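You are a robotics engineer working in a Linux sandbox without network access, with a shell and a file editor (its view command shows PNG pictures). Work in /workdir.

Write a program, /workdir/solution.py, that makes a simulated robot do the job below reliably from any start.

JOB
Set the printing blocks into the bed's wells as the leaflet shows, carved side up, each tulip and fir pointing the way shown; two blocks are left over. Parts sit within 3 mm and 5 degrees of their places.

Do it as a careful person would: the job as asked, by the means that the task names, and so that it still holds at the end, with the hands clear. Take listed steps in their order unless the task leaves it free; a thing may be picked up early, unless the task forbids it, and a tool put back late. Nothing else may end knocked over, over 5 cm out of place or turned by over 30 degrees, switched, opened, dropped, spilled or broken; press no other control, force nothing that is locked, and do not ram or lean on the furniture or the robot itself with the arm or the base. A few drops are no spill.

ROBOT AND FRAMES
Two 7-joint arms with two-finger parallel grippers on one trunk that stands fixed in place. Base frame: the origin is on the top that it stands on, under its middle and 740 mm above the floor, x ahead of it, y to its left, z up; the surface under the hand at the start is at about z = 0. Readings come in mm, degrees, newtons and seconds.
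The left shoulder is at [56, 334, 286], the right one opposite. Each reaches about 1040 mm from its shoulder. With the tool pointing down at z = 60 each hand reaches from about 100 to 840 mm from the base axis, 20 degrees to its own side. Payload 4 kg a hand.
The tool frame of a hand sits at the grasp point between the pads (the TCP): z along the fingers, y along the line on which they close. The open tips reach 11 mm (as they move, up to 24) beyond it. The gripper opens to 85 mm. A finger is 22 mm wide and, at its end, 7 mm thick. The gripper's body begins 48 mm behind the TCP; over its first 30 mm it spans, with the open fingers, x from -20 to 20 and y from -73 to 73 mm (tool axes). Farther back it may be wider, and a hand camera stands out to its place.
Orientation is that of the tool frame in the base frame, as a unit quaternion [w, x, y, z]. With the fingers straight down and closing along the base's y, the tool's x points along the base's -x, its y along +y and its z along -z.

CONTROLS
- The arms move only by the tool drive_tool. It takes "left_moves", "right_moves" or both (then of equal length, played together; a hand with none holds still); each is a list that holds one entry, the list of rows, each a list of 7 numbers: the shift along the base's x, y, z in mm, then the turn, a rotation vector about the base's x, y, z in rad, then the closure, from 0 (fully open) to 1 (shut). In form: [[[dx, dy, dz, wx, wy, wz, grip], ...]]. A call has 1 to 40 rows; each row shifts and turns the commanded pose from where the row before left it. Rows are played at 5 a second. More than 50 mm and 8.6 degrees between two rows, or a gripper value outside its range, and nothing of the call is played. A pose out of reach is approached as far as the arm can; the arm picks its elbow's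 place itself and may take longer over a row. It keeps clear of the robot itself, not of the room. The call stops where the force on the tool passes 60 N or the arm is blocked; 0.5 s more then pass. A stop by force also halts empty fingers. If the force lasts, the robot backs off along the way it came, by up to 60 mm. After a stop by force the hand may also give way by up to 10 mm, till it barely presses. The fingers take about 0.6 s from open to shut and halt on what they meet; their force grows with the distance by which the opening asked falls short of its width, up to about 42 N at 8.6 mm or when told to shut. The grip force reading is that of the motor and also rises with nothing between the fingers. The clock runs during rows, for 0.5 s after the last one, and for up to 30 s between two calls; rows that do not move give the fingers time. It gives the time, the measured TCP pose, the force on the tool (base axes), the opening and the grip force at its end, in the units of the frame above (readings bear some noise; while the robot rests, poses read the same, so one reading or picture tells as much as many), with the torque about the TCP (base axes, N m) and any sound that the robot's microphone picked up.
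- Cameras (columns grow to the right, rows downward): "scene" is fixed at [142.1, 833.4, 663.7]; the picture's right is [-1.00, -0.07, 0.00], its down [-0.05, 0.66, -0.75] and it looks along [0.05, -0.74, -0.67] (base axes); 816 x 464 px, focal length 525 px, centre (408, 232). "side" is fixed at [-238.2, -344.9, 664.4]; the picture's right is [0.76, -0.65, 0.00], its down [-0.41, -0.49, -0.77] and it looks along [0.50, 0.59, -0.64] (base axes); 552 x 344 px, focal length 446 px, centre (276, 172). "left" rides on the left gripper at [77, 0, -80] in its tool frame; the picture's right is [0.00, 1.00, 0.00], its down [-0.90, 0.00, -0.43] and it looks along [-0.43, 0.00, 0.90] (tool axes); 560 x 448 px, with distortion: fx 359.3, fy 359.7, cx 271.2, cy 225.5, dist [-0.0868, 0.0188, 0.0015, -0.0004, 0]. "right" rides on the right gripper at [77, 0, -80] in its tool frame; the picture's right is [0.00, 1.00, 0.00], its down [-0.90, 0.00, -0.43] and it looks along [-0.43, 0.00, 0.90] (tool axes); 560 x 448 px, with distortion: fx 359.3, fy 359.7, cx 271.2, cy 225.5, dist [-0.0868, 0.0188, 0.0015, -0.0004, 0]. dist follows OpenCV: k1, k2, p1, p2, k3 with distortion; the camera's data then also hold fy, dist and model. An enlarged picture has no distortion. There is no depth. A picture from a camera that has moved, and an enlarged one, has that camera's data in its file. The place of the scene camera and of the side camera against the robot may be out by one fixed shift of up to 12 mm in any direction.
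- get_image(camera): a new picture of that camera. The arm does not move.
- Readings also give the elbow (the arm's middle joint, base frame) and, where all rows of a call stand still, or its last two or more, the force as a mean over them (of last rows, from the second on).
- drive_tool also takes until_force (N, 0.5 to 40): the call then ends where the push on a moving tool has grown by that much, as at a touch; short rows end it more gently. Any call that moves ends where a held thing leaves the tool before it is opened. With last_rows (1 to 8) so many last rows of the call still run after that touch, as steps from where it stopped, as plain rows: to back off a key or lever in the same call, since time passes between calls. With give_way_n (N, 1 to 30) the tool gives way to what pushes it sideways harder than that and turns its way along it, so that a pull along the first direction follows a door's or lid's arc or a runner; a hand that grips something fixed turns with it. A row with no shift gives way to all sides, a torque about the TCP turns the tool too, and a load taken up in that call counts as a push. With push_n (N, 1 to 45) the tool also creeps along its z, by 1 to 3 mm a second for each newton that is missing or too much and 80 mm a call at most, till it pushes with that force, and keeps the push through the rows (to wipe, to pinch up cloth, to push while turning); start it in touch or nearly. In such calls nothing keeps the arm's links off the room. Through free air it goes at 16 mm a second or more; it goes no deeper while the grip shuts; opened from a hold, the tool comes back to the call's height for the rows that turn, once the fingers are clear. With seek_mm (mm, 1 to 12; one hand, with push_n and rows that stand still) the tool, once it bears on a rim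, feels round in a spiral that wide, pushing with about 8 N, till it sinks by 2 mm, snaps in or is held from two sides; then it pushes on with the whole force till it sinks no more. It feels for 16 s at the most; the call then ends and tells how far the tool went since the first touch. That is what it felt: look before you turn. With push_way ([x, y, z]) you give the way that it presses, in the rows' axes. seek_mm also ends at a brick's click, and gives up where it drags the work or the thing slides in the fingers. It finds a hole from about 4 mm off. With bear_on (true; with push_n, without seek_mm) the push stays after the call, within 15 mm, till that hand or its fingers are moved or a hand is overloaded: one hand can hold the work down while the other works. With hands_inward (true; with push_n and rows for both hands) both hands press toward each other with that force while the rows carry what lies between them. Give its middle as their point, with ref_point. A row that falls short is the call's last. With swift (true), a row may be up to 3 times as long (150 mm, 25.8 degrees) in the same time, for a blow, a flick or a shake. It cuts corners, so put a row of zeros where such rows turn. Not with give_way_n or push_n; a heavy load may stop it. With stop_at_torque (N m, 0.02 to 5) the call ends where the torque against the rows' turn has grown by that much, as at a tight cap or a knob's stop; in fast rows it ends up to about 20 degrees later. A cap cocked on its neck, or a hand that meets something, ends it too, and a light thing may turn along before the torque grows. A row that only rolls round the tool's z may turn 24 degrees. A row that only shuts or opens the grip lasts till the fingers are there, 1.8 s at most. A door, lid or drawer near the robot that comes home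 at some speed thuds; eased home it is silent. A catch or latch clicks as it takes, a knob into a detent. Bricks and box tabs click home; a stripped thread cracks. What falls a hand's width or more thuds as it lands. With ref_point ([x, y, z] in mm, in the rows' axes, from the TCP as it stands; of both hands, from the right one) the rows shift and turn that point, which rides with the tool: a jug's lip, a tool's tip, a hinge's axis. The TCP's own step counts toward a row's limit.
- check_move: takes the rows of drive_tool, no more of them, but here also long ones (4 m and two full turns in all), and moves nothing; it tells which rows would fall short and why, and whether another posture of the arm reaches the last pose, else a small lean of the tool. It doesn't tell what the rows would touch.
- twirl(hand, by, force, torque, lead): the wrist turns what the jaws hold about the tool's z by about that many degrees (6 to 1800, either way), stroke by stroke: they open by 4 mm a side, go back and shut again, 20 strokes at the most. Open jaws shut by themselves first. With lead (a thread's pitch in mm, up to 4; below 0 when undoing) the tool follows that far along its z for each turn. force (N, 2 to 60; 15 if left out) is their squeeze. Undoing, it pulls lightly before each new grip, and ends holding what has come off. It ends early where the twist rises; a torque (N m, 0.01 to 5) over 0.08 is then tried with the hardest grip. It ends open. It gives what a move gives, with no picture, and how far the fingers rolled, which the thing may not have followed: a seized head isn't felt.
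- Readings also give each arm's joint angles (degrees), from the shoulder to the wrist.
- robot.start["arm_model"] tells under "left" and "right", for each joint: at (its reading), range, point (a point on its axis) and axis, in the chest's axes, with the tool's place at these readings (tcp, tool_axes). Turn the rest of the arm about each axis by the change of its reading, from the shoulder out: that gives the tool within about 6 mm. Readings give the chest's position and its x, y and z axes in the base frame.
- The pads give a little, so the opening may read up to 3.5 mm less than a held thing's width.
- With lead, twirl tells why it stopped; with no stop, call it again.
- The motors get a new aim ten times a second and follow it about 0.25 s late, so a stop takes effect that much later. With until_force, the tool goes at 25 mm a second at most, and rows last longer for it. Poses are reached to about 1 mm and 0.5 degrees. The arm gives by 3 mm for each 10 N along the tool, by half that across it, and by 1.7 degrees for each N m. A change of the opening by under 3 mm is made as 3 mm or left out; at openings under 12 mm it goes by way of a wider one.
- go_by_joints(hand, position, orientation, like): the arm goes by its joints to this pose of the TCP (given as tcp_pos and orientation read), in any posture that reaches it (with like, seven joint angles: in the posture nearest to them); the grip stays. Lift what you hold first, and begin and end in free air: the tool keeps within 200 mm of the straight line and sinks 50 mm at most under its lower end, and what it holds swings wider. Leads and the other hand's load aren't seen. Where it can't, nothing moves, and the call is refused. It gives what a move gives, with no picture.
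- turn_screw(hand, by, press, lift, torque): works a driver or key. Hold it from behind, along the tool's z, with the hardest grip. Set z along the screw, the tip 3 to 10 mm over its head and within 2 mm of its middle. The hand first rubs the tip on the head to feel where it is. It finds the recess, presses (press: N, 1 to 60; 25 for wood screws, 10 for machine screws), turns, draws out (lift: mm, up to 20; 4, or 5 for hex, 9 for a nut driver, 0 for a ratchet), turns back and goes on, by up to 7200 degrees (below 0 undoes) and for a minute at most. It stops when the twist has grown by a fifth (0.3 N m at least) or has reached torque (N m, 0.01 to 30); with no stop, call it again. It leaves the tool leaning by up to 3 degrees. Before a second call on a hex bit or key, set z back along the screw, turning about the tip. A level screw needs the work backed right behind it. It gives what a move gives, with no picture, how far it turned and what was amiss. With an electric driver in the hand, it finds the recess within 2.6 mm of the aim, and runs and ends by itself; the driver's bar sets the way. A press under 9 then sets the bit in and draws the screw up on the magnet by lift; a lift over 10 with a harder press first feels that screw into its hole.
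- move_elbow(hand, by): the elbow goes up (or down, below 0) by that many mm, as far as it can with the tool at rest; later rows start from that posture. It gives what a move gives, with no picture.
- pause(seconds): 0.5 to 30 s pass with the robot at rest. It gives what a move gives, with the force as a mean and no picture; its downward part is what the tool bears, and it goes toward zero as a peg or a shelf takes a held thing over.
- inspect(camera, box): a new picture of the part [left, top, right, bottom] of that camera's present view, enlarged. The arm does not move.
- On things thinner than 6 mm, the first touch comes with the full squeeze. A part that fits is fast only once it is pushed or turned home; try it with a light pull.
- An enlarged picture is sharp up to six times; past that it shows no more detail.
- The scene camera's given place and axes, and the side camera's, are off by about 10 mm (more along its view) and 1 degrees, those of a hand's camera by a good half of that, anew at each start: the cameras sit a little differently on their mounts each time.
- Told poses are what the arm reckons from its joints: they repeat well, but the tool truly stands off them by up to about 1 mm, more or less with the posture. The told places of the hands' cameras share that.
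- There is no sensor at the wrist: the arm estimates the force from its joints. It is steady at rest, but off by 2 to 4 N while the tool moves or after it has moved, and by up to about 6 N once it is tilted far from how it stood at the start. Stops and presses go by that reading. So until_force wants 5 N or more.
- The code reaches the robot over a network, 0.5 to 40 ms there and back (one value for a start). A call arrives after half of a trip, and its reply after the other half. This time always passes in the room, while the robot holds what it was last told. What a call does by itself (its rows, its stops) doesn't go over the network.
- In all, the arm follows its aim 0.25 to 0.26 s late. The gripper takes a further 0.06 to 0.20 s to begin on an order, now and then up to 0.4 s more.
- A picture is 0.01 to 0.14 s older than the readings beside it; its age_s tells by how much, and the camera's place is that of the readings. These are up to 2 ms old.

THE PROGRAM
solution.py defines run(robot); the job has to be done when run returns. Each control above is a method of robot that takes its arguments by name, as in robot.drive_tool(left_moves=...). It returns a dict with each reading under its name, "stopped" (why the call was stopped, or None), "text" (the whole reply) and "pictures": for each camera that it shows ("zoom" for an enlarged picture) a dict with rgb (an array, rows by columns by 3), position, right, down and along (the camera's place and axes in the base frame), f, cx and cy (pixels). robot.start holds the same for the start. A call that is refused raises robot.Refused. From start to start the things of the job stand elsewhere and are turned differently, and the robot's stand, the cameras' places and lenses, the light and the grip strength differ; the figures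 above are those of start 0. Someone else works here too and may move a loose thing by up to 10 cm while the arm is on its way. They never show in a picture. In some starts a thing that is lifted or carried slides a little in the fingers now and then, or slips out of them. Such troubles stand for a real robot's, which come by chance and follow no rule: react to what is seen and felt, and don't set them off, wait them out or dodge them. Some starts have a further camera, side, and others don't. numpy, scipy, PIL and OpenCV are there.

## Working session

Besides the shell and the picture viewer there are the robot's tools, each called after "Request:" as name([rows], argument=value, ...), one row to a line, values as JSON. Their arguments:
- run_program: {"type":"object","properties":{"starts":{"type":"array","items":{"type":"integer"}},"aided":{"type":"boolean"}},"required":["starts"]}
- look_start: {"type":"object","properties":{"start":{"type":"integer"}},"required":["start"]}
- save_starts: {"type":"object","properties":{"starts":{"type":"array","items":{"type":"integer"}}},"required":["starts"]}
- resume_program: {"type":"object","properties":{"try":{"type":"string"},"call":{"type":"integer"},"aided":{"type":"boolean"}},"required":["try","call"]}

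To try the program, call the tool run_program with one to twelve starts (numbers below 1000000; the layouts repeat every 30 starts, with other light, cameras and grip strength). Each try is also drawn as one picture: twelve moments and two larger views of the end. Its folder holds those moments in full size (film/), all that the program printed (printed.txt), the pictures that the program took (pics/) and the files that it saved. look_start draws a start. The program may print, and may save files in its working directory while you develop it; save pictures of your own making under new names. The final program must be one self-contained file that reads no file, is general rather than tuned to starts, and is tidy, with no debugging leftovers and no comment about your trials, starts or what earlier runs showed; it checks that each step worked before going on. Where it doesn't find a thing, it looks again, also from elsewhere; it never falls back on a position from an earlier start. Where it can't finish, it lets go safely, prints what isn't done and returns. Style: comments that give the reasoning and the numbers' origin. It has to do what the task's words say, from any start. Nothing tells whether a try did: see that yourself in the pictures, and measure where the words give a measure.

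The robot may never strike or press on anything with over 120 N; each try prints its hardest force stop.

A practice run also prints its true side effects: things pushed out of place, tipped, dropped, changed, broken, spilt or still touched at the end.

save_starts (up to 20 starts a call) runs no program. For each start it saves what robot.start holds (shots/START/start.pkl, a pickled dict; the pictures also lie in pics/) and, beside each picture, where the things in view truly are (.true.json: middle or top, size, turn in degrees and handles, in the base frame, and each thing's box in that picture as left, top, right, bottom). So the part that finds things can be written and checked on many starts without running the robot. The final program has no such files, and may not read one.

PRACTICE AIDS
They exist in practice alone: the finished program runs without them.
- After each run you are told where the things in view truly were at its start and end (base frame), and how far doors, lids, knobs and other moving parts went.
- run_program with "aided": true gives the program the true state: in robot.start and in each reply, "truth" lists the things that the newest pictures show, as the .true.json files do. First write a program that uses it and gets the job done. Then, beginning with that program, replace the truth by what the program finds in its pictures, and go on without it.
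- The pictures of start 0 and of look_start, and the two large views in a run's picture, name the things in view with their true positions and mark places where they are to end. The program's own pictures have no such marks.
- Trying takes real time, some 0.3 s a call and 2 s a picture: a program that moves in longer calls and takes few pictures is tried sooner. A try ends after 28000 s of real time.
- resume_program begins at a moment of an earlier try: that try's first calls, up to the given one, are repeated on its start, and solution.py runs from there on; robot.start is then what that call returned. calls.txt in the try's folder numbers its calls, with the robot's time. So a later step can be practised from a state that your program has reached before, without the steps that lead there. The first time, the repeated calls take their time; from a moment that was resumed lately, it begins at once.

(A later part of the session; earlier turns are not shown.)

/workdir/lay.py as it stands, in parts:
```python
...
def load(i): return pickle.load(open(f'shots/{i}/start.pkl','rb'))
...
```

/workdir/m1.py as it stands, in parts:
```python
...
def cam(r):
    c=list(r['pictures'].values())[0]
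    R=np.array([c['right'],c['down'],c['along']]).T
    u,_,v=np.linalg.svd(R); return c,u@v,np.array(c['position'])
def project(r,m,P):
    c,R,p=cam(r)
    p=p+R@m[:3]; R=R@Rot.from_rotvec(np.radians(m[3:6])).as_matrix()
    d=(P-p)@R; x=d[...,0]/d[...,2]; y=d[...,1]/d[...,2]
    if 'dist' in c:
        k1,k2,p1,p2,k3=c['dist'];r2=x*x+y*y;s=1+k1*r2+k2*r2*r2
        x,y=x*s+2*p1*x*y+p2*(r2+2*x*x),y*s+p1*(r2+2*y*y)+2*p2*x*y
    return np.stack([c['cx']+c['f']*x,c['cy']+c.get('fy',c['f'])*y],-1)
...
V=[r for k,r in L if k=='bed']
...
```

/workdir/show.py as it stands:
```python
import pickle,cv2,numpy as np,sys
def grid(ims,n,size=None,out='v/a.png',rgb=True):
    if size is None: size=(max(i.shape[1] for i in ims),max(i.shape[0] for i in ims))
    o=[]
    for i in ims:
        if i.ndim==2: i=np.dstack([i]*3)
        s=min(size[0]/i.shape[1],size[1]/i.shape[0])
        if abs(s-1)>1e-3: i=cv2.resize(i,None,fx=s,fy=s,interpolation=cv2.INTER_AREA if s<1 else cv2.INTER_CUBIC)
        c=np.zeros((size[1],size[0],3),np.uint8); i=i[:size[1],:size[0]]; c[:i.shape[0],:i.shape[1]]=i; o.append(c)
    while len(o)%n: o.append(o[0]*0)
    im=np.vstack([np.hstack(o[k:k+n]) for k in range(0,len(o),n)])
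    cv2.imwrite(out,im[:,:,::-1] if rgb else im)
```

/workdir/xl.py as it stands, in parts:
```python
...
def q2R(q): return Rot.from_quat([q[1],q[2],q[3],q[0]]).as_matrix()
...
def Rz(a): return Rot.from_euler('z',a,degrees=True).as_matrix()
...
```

Request:
run_program(starts=[0])

```text
start 0: the program ran to its end; ended at 99 s after 79 calls; force stops 0; side effects: repeat block5 is still touched; picture: runs/007_start0/film.png
truly, at the start (base frame, mm): tulip block middle [224.0, -76.0, 13.0], turned 42.0 degrees; rosette block middle [360.0, -36.0, 13.0], turned 12.0 degrees; tulip block middle [394.0, 324.0, 13.0], turned 80.0 degrees; fir block middle [151.0, -103.0, 13.0], turned -85.0 degrees; fir block middle [368.0, -147.0, 13.0], turned 96.0 degrees; rosette block middle [292.0, -28.0, 13.0], turned -15.0 degrees; rosette block middle [183.0, 353.0, 13.0], turned 53.0 degrees; tulip block middle [262.0, -154.0, 13.0], turned -175.0 degrees; tulip block middle [73.0, 422.0, 13.0], turned 4.0 degrees; fir block middle [151.0, -14.0, 13.0], turned 5.0 degrees; rosette block middle [413.0, 396.0, 13.0], turned 124.0 degrees; fir block middle [282.0, 479.0, 13.0], turned -31.0 degrees; leaflet middle [561.0, 45.0, 133.0], turned -100.0 degrees; lozenge block middle [297.0, 330.0, 13.0], turned 95.0 degrees; lozenge block middle [297.0, 402.0, 13.0], turned 91.0 degrees
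truly, at the end (base frame, mm): tulip block middle [224.0, -76.0, 13.0], turned 42.0 degrees; rosette block middle [360.0, -36.0, 13.0], turned 12.0 degrees; tulip block middle [394.0, 324.0, 13.0], turned 80.0 degrees; fir block middle [151.0, -103.0, 13.0], turned -85.0 degrees; fir block middle [368.0, -147.0, 13.0], turned 96.0 degrees; rosette block middle [319.0, 122.0, 25.0], turned 0.0 degrees; rosette block middle [183.0, 353.0, 13.0], turned 53.0 degrees; tulip block middle [262.0, -154.0, 13.0], turned -175.0 degrees; tulip block middle [73.0, 422.0, 13.0], turned 4.0 degrees; fir block middle [151.0, -14.0, 13.0], turned 5.0 degrees; rosette block middle [413.0, 396.0, 13.0], turned 124.0 degrees; fir block middle [282.0, 479.0, 13.0], turned -31.0 degrees; lozenge block middle [297.0, 330.0, 13.0], turned 95.0 degrees; leaflet middle [561.0, 45.0, 133.0], turned -100.0 degrees; lozenge block middle [297.0, 402.0, 13.0], turned 91.0 degrees; linen cop middle [700.0, 670.0, 75.0], turned 40.0 degrees
 42.7
   in 28.3 S [319.0, 122.1, 53.4] [0. 0. 0.] [0.0, 0.3, 1.5] [-0.03, 0.02, 0.16] 38.0 41.2
('over', (1, 0, 0)) 31.5 - [319.8, 121.2, 58.0] [-0.3  0.  -0.1] [-0.2, -0.3, 0.8] [0.09, -0.1, 0.2] 38.0 41.5
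   in 33.9 S [319.1, 122.4, 53.4] [0. 0. 0.] [0.5, -0.5, 1.0] [0.08, 0.1, 0.16] 38.0 41.3
('over', (2, 0, 0)) 37.1 - [321.4, 120.8, 58.2] [ 0.2  0.1 -0. ] [0.5, 0.7, 1.3] [0.02, 0.18, 0.15] 38.0 41.8
   in 39.4 S [321.3, 121.6, 54.8] [0. 0. 0.] [-0.8, 0.5, 1.3] [0.04, -0.02, 0.03] 38.0 41.4
('over', (3, 0, 0)) 42.3 - [322.0, 121.4, 58.1] [0.  0.3 0.2] [1.1, 0.5, 1.3] [0.11, 0.11, 0.23] 38.0 41.5
   in 44.6 S [321.9, 122.1, 54.8] [0. 0. 0.] [0.3, 0.2, 1.7] [0.12, 0.11, 0.16] 38.0 41.6
('over', (-1, 0, 0)) 47.6 - [318.0, 121.2, 57.6] [0.  0.5 0.2] [-1.1, 0.8, -0.1] [-0.13, -0.2, 0.22] 38.0 42.2
   in 50.8 S [318.6, 121.7, 46.9] [0. 0. 0.] [0.2, -0.9, 1.5] [0.22, -0.16, 0.09] 38.0 42.1
('over', (-2, 0, 0)) 53.8 - [316.3, 121.9, 57.6] [-0.5  0.5 -0.4] [0.3, 0.0, 0.8] [0.04, -0.06, 0.07] 38.0 41.0
   in 56.1 S [316.6, 122.5, 54.6] [0. 0. 0.] [0.0, -0.4, 0.5] [0.16, -0.08, 0.01] 38.0 41.0
('over', (-3, 0, 0)) 59.1 - [316.0, 121.1, 57.5] [-0.  -0.3 -0.1] [-0.3, 0.0, 0.6] [-0.09, -0.09, 0.2] 38.0 41.5
   in 61.2 S [315.9, 121.9, 54.6] [0. 0. 0.] [0.9, -1.3, 1.6] [0.1, 0.16, 0.22] 38.0 41.8
('over', (0, 1, 0)) 64.2 - [318.5, 122.3, 57.9] [ 0.   0.1 -0.1] [-1.2, 0.2, 0.9] [-0.02, -0.24, 0.25] 38.0 41.2
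   in 67.3 S [318.7, 122.2, 46.7] [0. 0. 0.] [0.6, -0.3, 1.4] [-0.05, -0.14, 0.07] 38.0 41.9
('over', (0, 2, 0)) 70.3 - [319.0, 124.3, 58.1] [ 0.   0.1 -0.1] [1.2, 0.8, -0.3] [-0.26, 0.13, 0.19] 38.0 41.4
   in 72.6 S [318.9, 124.8, 54.5] [0. 0. 0.] [0.5, 0.1, -0.4] [-0.09, 0.04, 0.1] 38.0 41.9
('over', (0, -1, 0)) 75.6 - [319.4, 120.7, 58.1] [-0.3  0.3 -0.1] [1.0, -0.6, 2.2] [0.13, -0.03, 0.26] 38.0 42.2
   in 79.0 S [318.8, 121.7, 46.8] [0. 0. 0.] [-1.6, -0.3, 2.6] [0.31, -0.09, 0.28] 38.0 41.2
('over', (0, -2, 0)) 82.0 - [319.4, 119.0, 57.8] [-0.1  0.5  0.1] [-0.2, -1.2, 1.6] [0.27, -0.06, 0.11] 38.0 41.8
   in 84.3 S [319.5, 119.5, 54.7] [0. 0. 0.] [0.0, 0.8, 1.8] [-0.01, -0.07, 0.13] 38.0 41.5
('over', (0, 0, 3)) 87.3 - [319.0, 121.3, 57.6] [0.4 0.5 0.2] [0.1, 0.4, 1.8] [-0.14, 0.12, 0.14] 38.0 42.5
   in 89.7 S [318.9, 121.5, 53.7] [0. 0. 0.] [-0.3, -0.4, 1.7] [-0.09, 0.08, 0.12] 38.0 42.3
180.05668187141418
seek 98.6 S [318.1, 121.6, 46.5] [-0.  -0.2  0.8] [0.4, -0.7, 2.1] [0.06, 0.0, 0.11] 38.0 41.6
[-3.2, -2.6, -8.1]
195.43185949325562
196.15517020225525
```

```bash
cd /workdir; ls runs; cat runs/$(ls runs | tail -1)/printed.txt | head -12
```

```text
003_start0
004_start0
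005_start0
006_start0
007_start0
touch38 9.6 S [330.4, -259.7, 22.5] [0. 0. 0.] [0.1, 0.6, 1.8] [0.26, -0.03, -0.01] 37.6 0.1
touch55 14.6 S [329.0, -260.1, 19.3] [0. 0. 0.] [-0.4, -0.4, 1.3] [0.12, 0.02, -0.04] 55.6 0.1
hover 17.4 - [291.0, -27.5, 79.3] [ 0.1 -0.4 -0.3] [-0.4, -1.2, 0.7] [0.15, 0.04, -0.03] 55.6 0.1
down 19.8 - [291.3, -27.7, 34.3] [ 0.1 -0.4 -0.3] [-0.8, -0.1, 1.1] [0.03, -0.19, 0.22] 55.6 0.2
grip 21.4 - [291.2, -27.2, 34.8] [ 0.1 -0.4 -0.2] [-0.6, -1.0, 2.0] [0.08, -0.16, 0.1] 38.0 41.6
up 22.5 - [292.0, -27.6, 100.5] [ 0.1 -0.5 -0.3] [0.0, 0.8, 0.5] [-0.01, 0.04, -0.12] 38.0 42.0
[318.8905784  122.01690176   0.        ] 35.325122594833374
('over', (0, 0, 0)) 25.9 - [318.8, 121.9, 57.7] [ 0.2 -0.5 -0.3] [-0.8, -0.2, 1.7] [0.14, -0.23, 0.23] 38.0 42.7
   in 28.3 S [319.0, 122.1, 53.4] [0. 0. 0.] [0.0, 0.3, 1.5] [-0.03, 0.02, 0.16] 38.0 41.2
('over', (1, 0, 0)) 31.5 - [319.8, 121.2, 58.0] [-0.3  0.  -0.1] [-0.2, -0.3, 0.8] [0.09, -0.1, 0.2] 38.0 41.5
   in 33.9 S [319.1, 122.4, 53.4] [0. 0. 0.] [0.5, -0.5, 1.0] [0.08, 0.1, 0.16] 38.0 41.3
('over', (2, 0, 0)) 37.1 - [321.4, 120.8, 58.2] [ 0.2  0.1 -0. ] [0.5, 0.7, 1.3] [0.02, 0.18, 0.15] 38.0 41.8
```

```bash
cd /workdir
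cat > col.py <<'E'
import numpy as np,cv2,json
from lay import load,things
from xl import *
from rect import project
import matplotlib; 
E
cat > col.py <<'E'
import numpy as np,cv2,json
from lay import load
out={}
for i in list(range(34))+[60,61]:
    s=load(i)
    for cn,c in s['pictures'].items():
        im=cv2.GaussianBlur(c['rgb'],(0,0),.6).astype(float)
        sat=(im.max(2)-im.min(2))/(im.max(2)+1)
        g=np.median(im[(sat<.2)&(im.max(2)>40)&(im.max(2)<160)],0)
        out.setdefault('grey'+cn[0],[]).append([g[0]/g[1],g[2]/g[1],g[1]/100])
        im=im/g*g.mean()
        for t in json.load(open(f'shots/{i}/pics/000_{cn}.true.json'))['things']:
            if 'block' not in t['name']: continue
            l,tp,r,b=t['box']
            if min(l,tp)<2 or r>im.shape[1]-2 or b>im.shape[0]-2: continue
            p=im[tp:b,l:r].reshape(-1,3); L=np.log(p+8); a,bb=L[:,0]-L[:,1],L[:,2]-L[:,1]
            k=t['name'][:3]; sc={'tul':a,'ros':bb-a,'fir':-a,'loz':-bb}[k]
            j=np.argsort(-sc)[:max(3,len(p)//14)]
            out.setdefault(k+('H' if cn in('left','right') else 'F'),[]).append([np.median(a[j]),np.median(bb[j]),np.median(p[j].max(1))/g[1]])
            j=np.argsort(-p[:,1]*(p[:,0]-p[:,2]>20))[:max(3,len(p)//7)]
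            if k!='loz': out.setdefault('wood'+('H' if cn in('left','right') else 'F'),[]).append([np.median(a[j]),np.median(bb[j]),np.median(p[j].max(1))/g[1]])
for k,v in sorted(out.items()): print(k,len(v),[np.percentile(np.array(v)[:,j],[1,10,50,90,99]).round(2).tolist() for j in range(3)])
E
python3 col.py
cat > pole.py <<'E'
import numpy as np,cv2
from lay import load
from show import grid
ims=[]
for i in (1,2,4,6,9,10):
    c=load(i)['pictures']['scene']; im=c['rgb'].copy()
    def P(p):
        d=np.array(p)-c['position'];z=d@c['along'];return (int(c['cx']+c['f']*(d@c['right'])/z),int(c['cy']+c['f']*(d@c['down'])/z)),z
    for z in range(100,900,50):
        for p,col in (((0,0,z),(255,0,0)),((-(z-100)*.1,0,z),(0,255,0))):
            q,d=P(p)
            if d>60: cv2.circle(im,q,3,col,-1)
    ims.append(im); print(c['position'])
grid(ims,3,(544,310))
E
python3 pole.py
```

```text
[-797.4  231.8 1335.1]
[-258.4  494.5  854.7]
[ -78.7 -390.2  874.2]
[-144.5 -262.9  844.6]
[-212.6 -415.5  744. ]
[-200.7  324.3  633.3]Traceback (most recent call last):
  File "/workdir/col.py", line 14, in <module>
    l,tp,r,b=t['box']
             ~^^^^^^^
KeyError: 'box'
```

View /workdir/v/a.png

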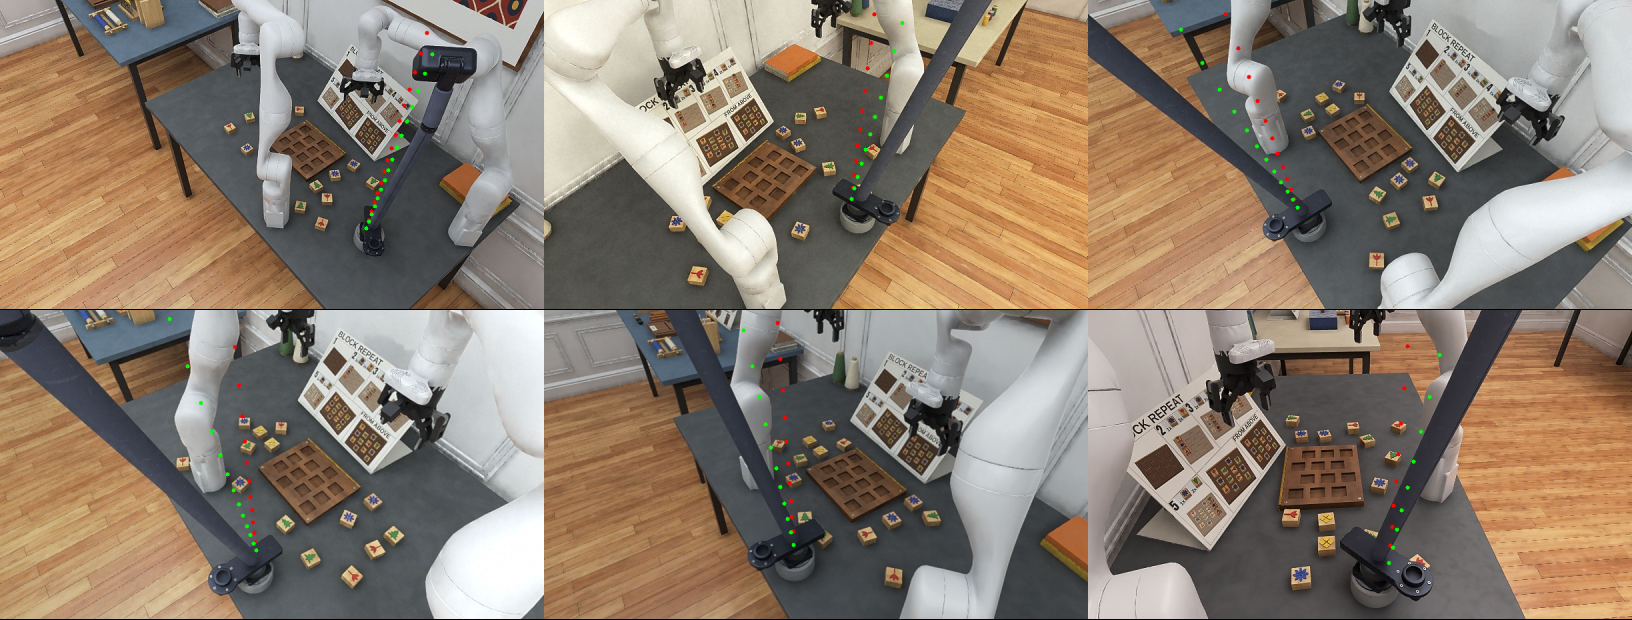

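```bash
cd /workdir; sed -i "s/if 'block' not in t\['name'\]: continue/if 'block' not in t['name'] or 'box' not in t: continue/" col.py; python3 col.py
```

```text
firF 280 [[-0.53, -0.5, -0.36, -0.15, 0.02], [-0.59, -0.55, -0.51, -0.44, -0.01], [0.73, 1.22, 1.43, 1.61, 1.8]]
firH 46 [[-0.55, -0.53, -0.5, -0.46, -0.4], [-0.51, -0.51, -0.49, -0.46, -0.33], [1.47, 1.51, 1.61, 1.74, 2.13]]
greyl 36 [[0.91, 0.95, 0.98, 1.06, 1.17], [0.9, 0.95, 0.98, 1.04, 1.06], [0.59, 0.67, 0.83, 1.23, 1.36]]
greyr 36 [[0.94, 0.95, 0.98, 1.02, 1.05], [0.93, 0.96, 1.0, 1.04, 1.08], [0.66, 0.76, 0.96, 1.22, 1.3]]
greys 72 [[0.93, 0.96, 0.99, 1.02, 1.06], [0.91, 0.96, 1.0, 1.04, 1.06], [0.63, 0.71, 0.85, 1.09, 1.16]]
lozF 98 [[0.12, 0.14, 0.18, 0.23, 0.24], [-1.04, -0.98, -0.85, -0.74, -0.63], [1.79, 2.1, 2.42, 2.65, 2.83]]
lozH 24 [[-0.06, 0.09, 0.12, 0.18, 0.19], [-1.05, -0.99, -0.73, -0.38, -0.32], [1.56, 1.67, 2.04, 2.7, 3.14]]
rosF 280 [[-0.23, -0.18, -0.08, 0.05, 0.1], [0.15, 0.37, 0.48, 0.55, 0.58], [1.09, 1.23, 1.43, 1.61, 1.75]]
rosH 84 [[-0.3, -0.28, -0.25, -0.21, -0.14], [0.41, 0.49, 0.55, 0.58, 0.6], [1.38, 1.51, 1.79, 1.97, 2.11]]
tulF 283 [[0.31, 0.49, 0.72, 0.9, 0.99], [-0.45, -0.38, -0.29, -0.17, -0.11], [1.24, 1.63, 1.91, 2.13, 2.33]]
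tulH 54 [[0.3, 0.67, 0.86, 0.96, 0.99], [-0.22, -0.17, -0.12, -0.08, -0.05], [1.65, 1.8, 2.06, 2.34, 2.47]]
woodF 843 [[0.06, 0.1, 0.16, 0.2, 0.23], [-0.36, -0.33, -0.27, -0.19, -0.13], [1.89, 2.09, 2.44, 2.77, 2.97]]
woodH 184 [[-0.01, 0.04, 0.11, 0.19, 0.22], [-0.34, -0.31, -0.25, -0.17, -0.09], [1.75, 1.95, 2.35, 2.79, 3.01]]
```

```bash
cd /workdir; cat > m5.py <<'E'
from m1 import *
import json
m=np.load('m.npy')[:6]; D=dict(L)
r3={'pictures':{'z':dict(json.load(open('runs/003_start0/pics/003_zoom.json')),rgb=cv2.imread('runs/003_start0/pics/003_zoom.png')[:,:,::-1].copy())}}
R=Rz(-10); ims=[]
for r,ur,vr in ((r3,(-230,230),(-20,340)),(D['leaf'],(0,230),(-20,160)),(V[6],(0,230),(-20,160))):
    sl=np.radians(54.5); o=np.array([561,45,0])+R@[-96.5,0,0]; up=R@[np.cos(sl),0,np.sin(sl)]; rt=R@[0,-1,0]
    res=(ur[1]-ur[0])/580
    u,v=np.meshgrid(np.arange(*ur,res),np.arange(vr[1],vr[0],-res))
    q=project(r,m,o+u[...,None]*rt+v[...,None]*up).astype('f4')
    im=cv2.remap(cam(r)[0]['rgb'],q[...,0],q[...,1],cv2.INTER_CUBIC)
    im[((u+res/2)%50<res)|((v+res/2)%50<res)]=(0,255,255); ims.append(im)
grid(ims,3)
s=pickle.load(open('shots/0/start.pkl','rb'))
for h in ('left','right'):
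    a=s['arm_model'][h]; T=np.eye(4); print(h)
    for p,ax,q in zip(a['point'],a['axis'],a['at']):
        print('  ',(T[:3,:3]@p+T[:3,3]).round(1),(T[:3,:3]@ax).round(3))
        M=np.eye(4);M[:3,:3]=Rot.from_rotvec(-np.radians(q)*np.array(ax)/np.linalg.norm(ax)).as_matrix();M[:3,3]=p-M[:3,:3]@p;T=T@M
    print((T[:3,:3]@a['tcp']+T[:3,3]).round(1),(T[:3,:3]@np.array(a['tool_axes']).T).round(3).tolist())
for i in (0,1,2,7):
  s=pickle.load(open(f'shots/{i}/start.pkl','rb'))
  for h in ('left','right'):
    c=s['pictures'][h];Rt=q2R(s[h+'_orientation']);print(i,h,((c['position']-s[h+'_tcp_pos'])@Rt).round(1),(c['along']@Rt).round(3),c['f'],c['dist'],c['rgb'].shape)
E
python3 m5.py
```

```text
left
   [  60.   330.  -128.3] [ 0.  0. -1.]
   [ 59.9 335.4   0. ] [0. 1. 0.]
   [ 60.  341.8 210.4] [-0. -0.  1.]
   [ 60.  335.3 420.8] [0. 1. 0.]
   [ 59.9 328.9 629.2] [-0.  0.  1.]
   [ 59.9 328.8 735.2] [0. 1. 0.]
   [ 59.9 328.6 902.6] [-0.  0.  1.]
[  59.8  328.6 1044.7] [[-1.0, -0.0, -0.0], [0.0, -1.0, 0.0], [-0.0, 0.0, 1.0]]
right
   [  60.  -330.  -128.3] [0. 0. 1.]
   [  60.  -335.4    0. ] [0. 1. 0.]
   [  59.9 -341.7  210.3] [ 0. -0. -1.]
   [  60.  -335.4  420.8] [ 0.  1. -0.]
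   [  60.  -329.   629.2] [ 0. -0. -1.]
   [  60.  -328.8  735.1] [ 0.  1. -0.]
   [  60.  -328.7  902.6] [ 0.  0. -1.]
[  59.9 -328.8 1044.6] [[-1.0, -0.0, -0.0], [0.0, -1.0, -0.0], [-0.0, -0.0, 1.0]]
0 left [ 76.9  -0.6 -81. ] [-0.429  0.001  0.903] 359.3 [-0.0868  0.0188  0.0015 -0.0004  0.    ] (448, 560, 3)
0 right [ 77.   -0.5 -79.8] [-0.43   0.001  0.903] 359.3 [-0.0868  0.0188  0.0015 -0.0004  0.    ] (448, 560, 3)
1 left [ 76.9  -0.8 -81.1] [-0.428  0.     0.904] 359.3 [-0.0868  0.0188  0.0015 -0.0004  0.    ] (448, 560, 3)
1 right [ 76.8  -0.1 -80. ] [-0.429 -0.     0.903] 359.3 [-0.0868  0.0188  0.0015 -0.0004  0.    ] (448, 560, 3)
2 left [ 77.1  -0.8 -80.9] [-0.43  -0.001  0.903] 359.3 [-0.0868  0.0188  0.0015 -0.0004  0.    ] (448, 560, 3)
2 right [ 76.7  -0.2 -80.2] [-0.429 -0.001  0.903] 359.3 [-0.0868  0.0188  0.0015 -0.0004  0.    ] (448, 560, 3)
7 left [ 77.2  -0.8 -81.2] [-0.429 -0.001  0.903] 359.3 [-0.0868  0.0188  0.0015 -0.0004  0.    ] (448, 560, 3)
7 right [ 76.8  -0.1 -79.6] [-0.429 -0.001  0.903] 359.3 [-0.0868  0.0188  0.0015 -0.0004  0.    ] (448, 560, 3)
```

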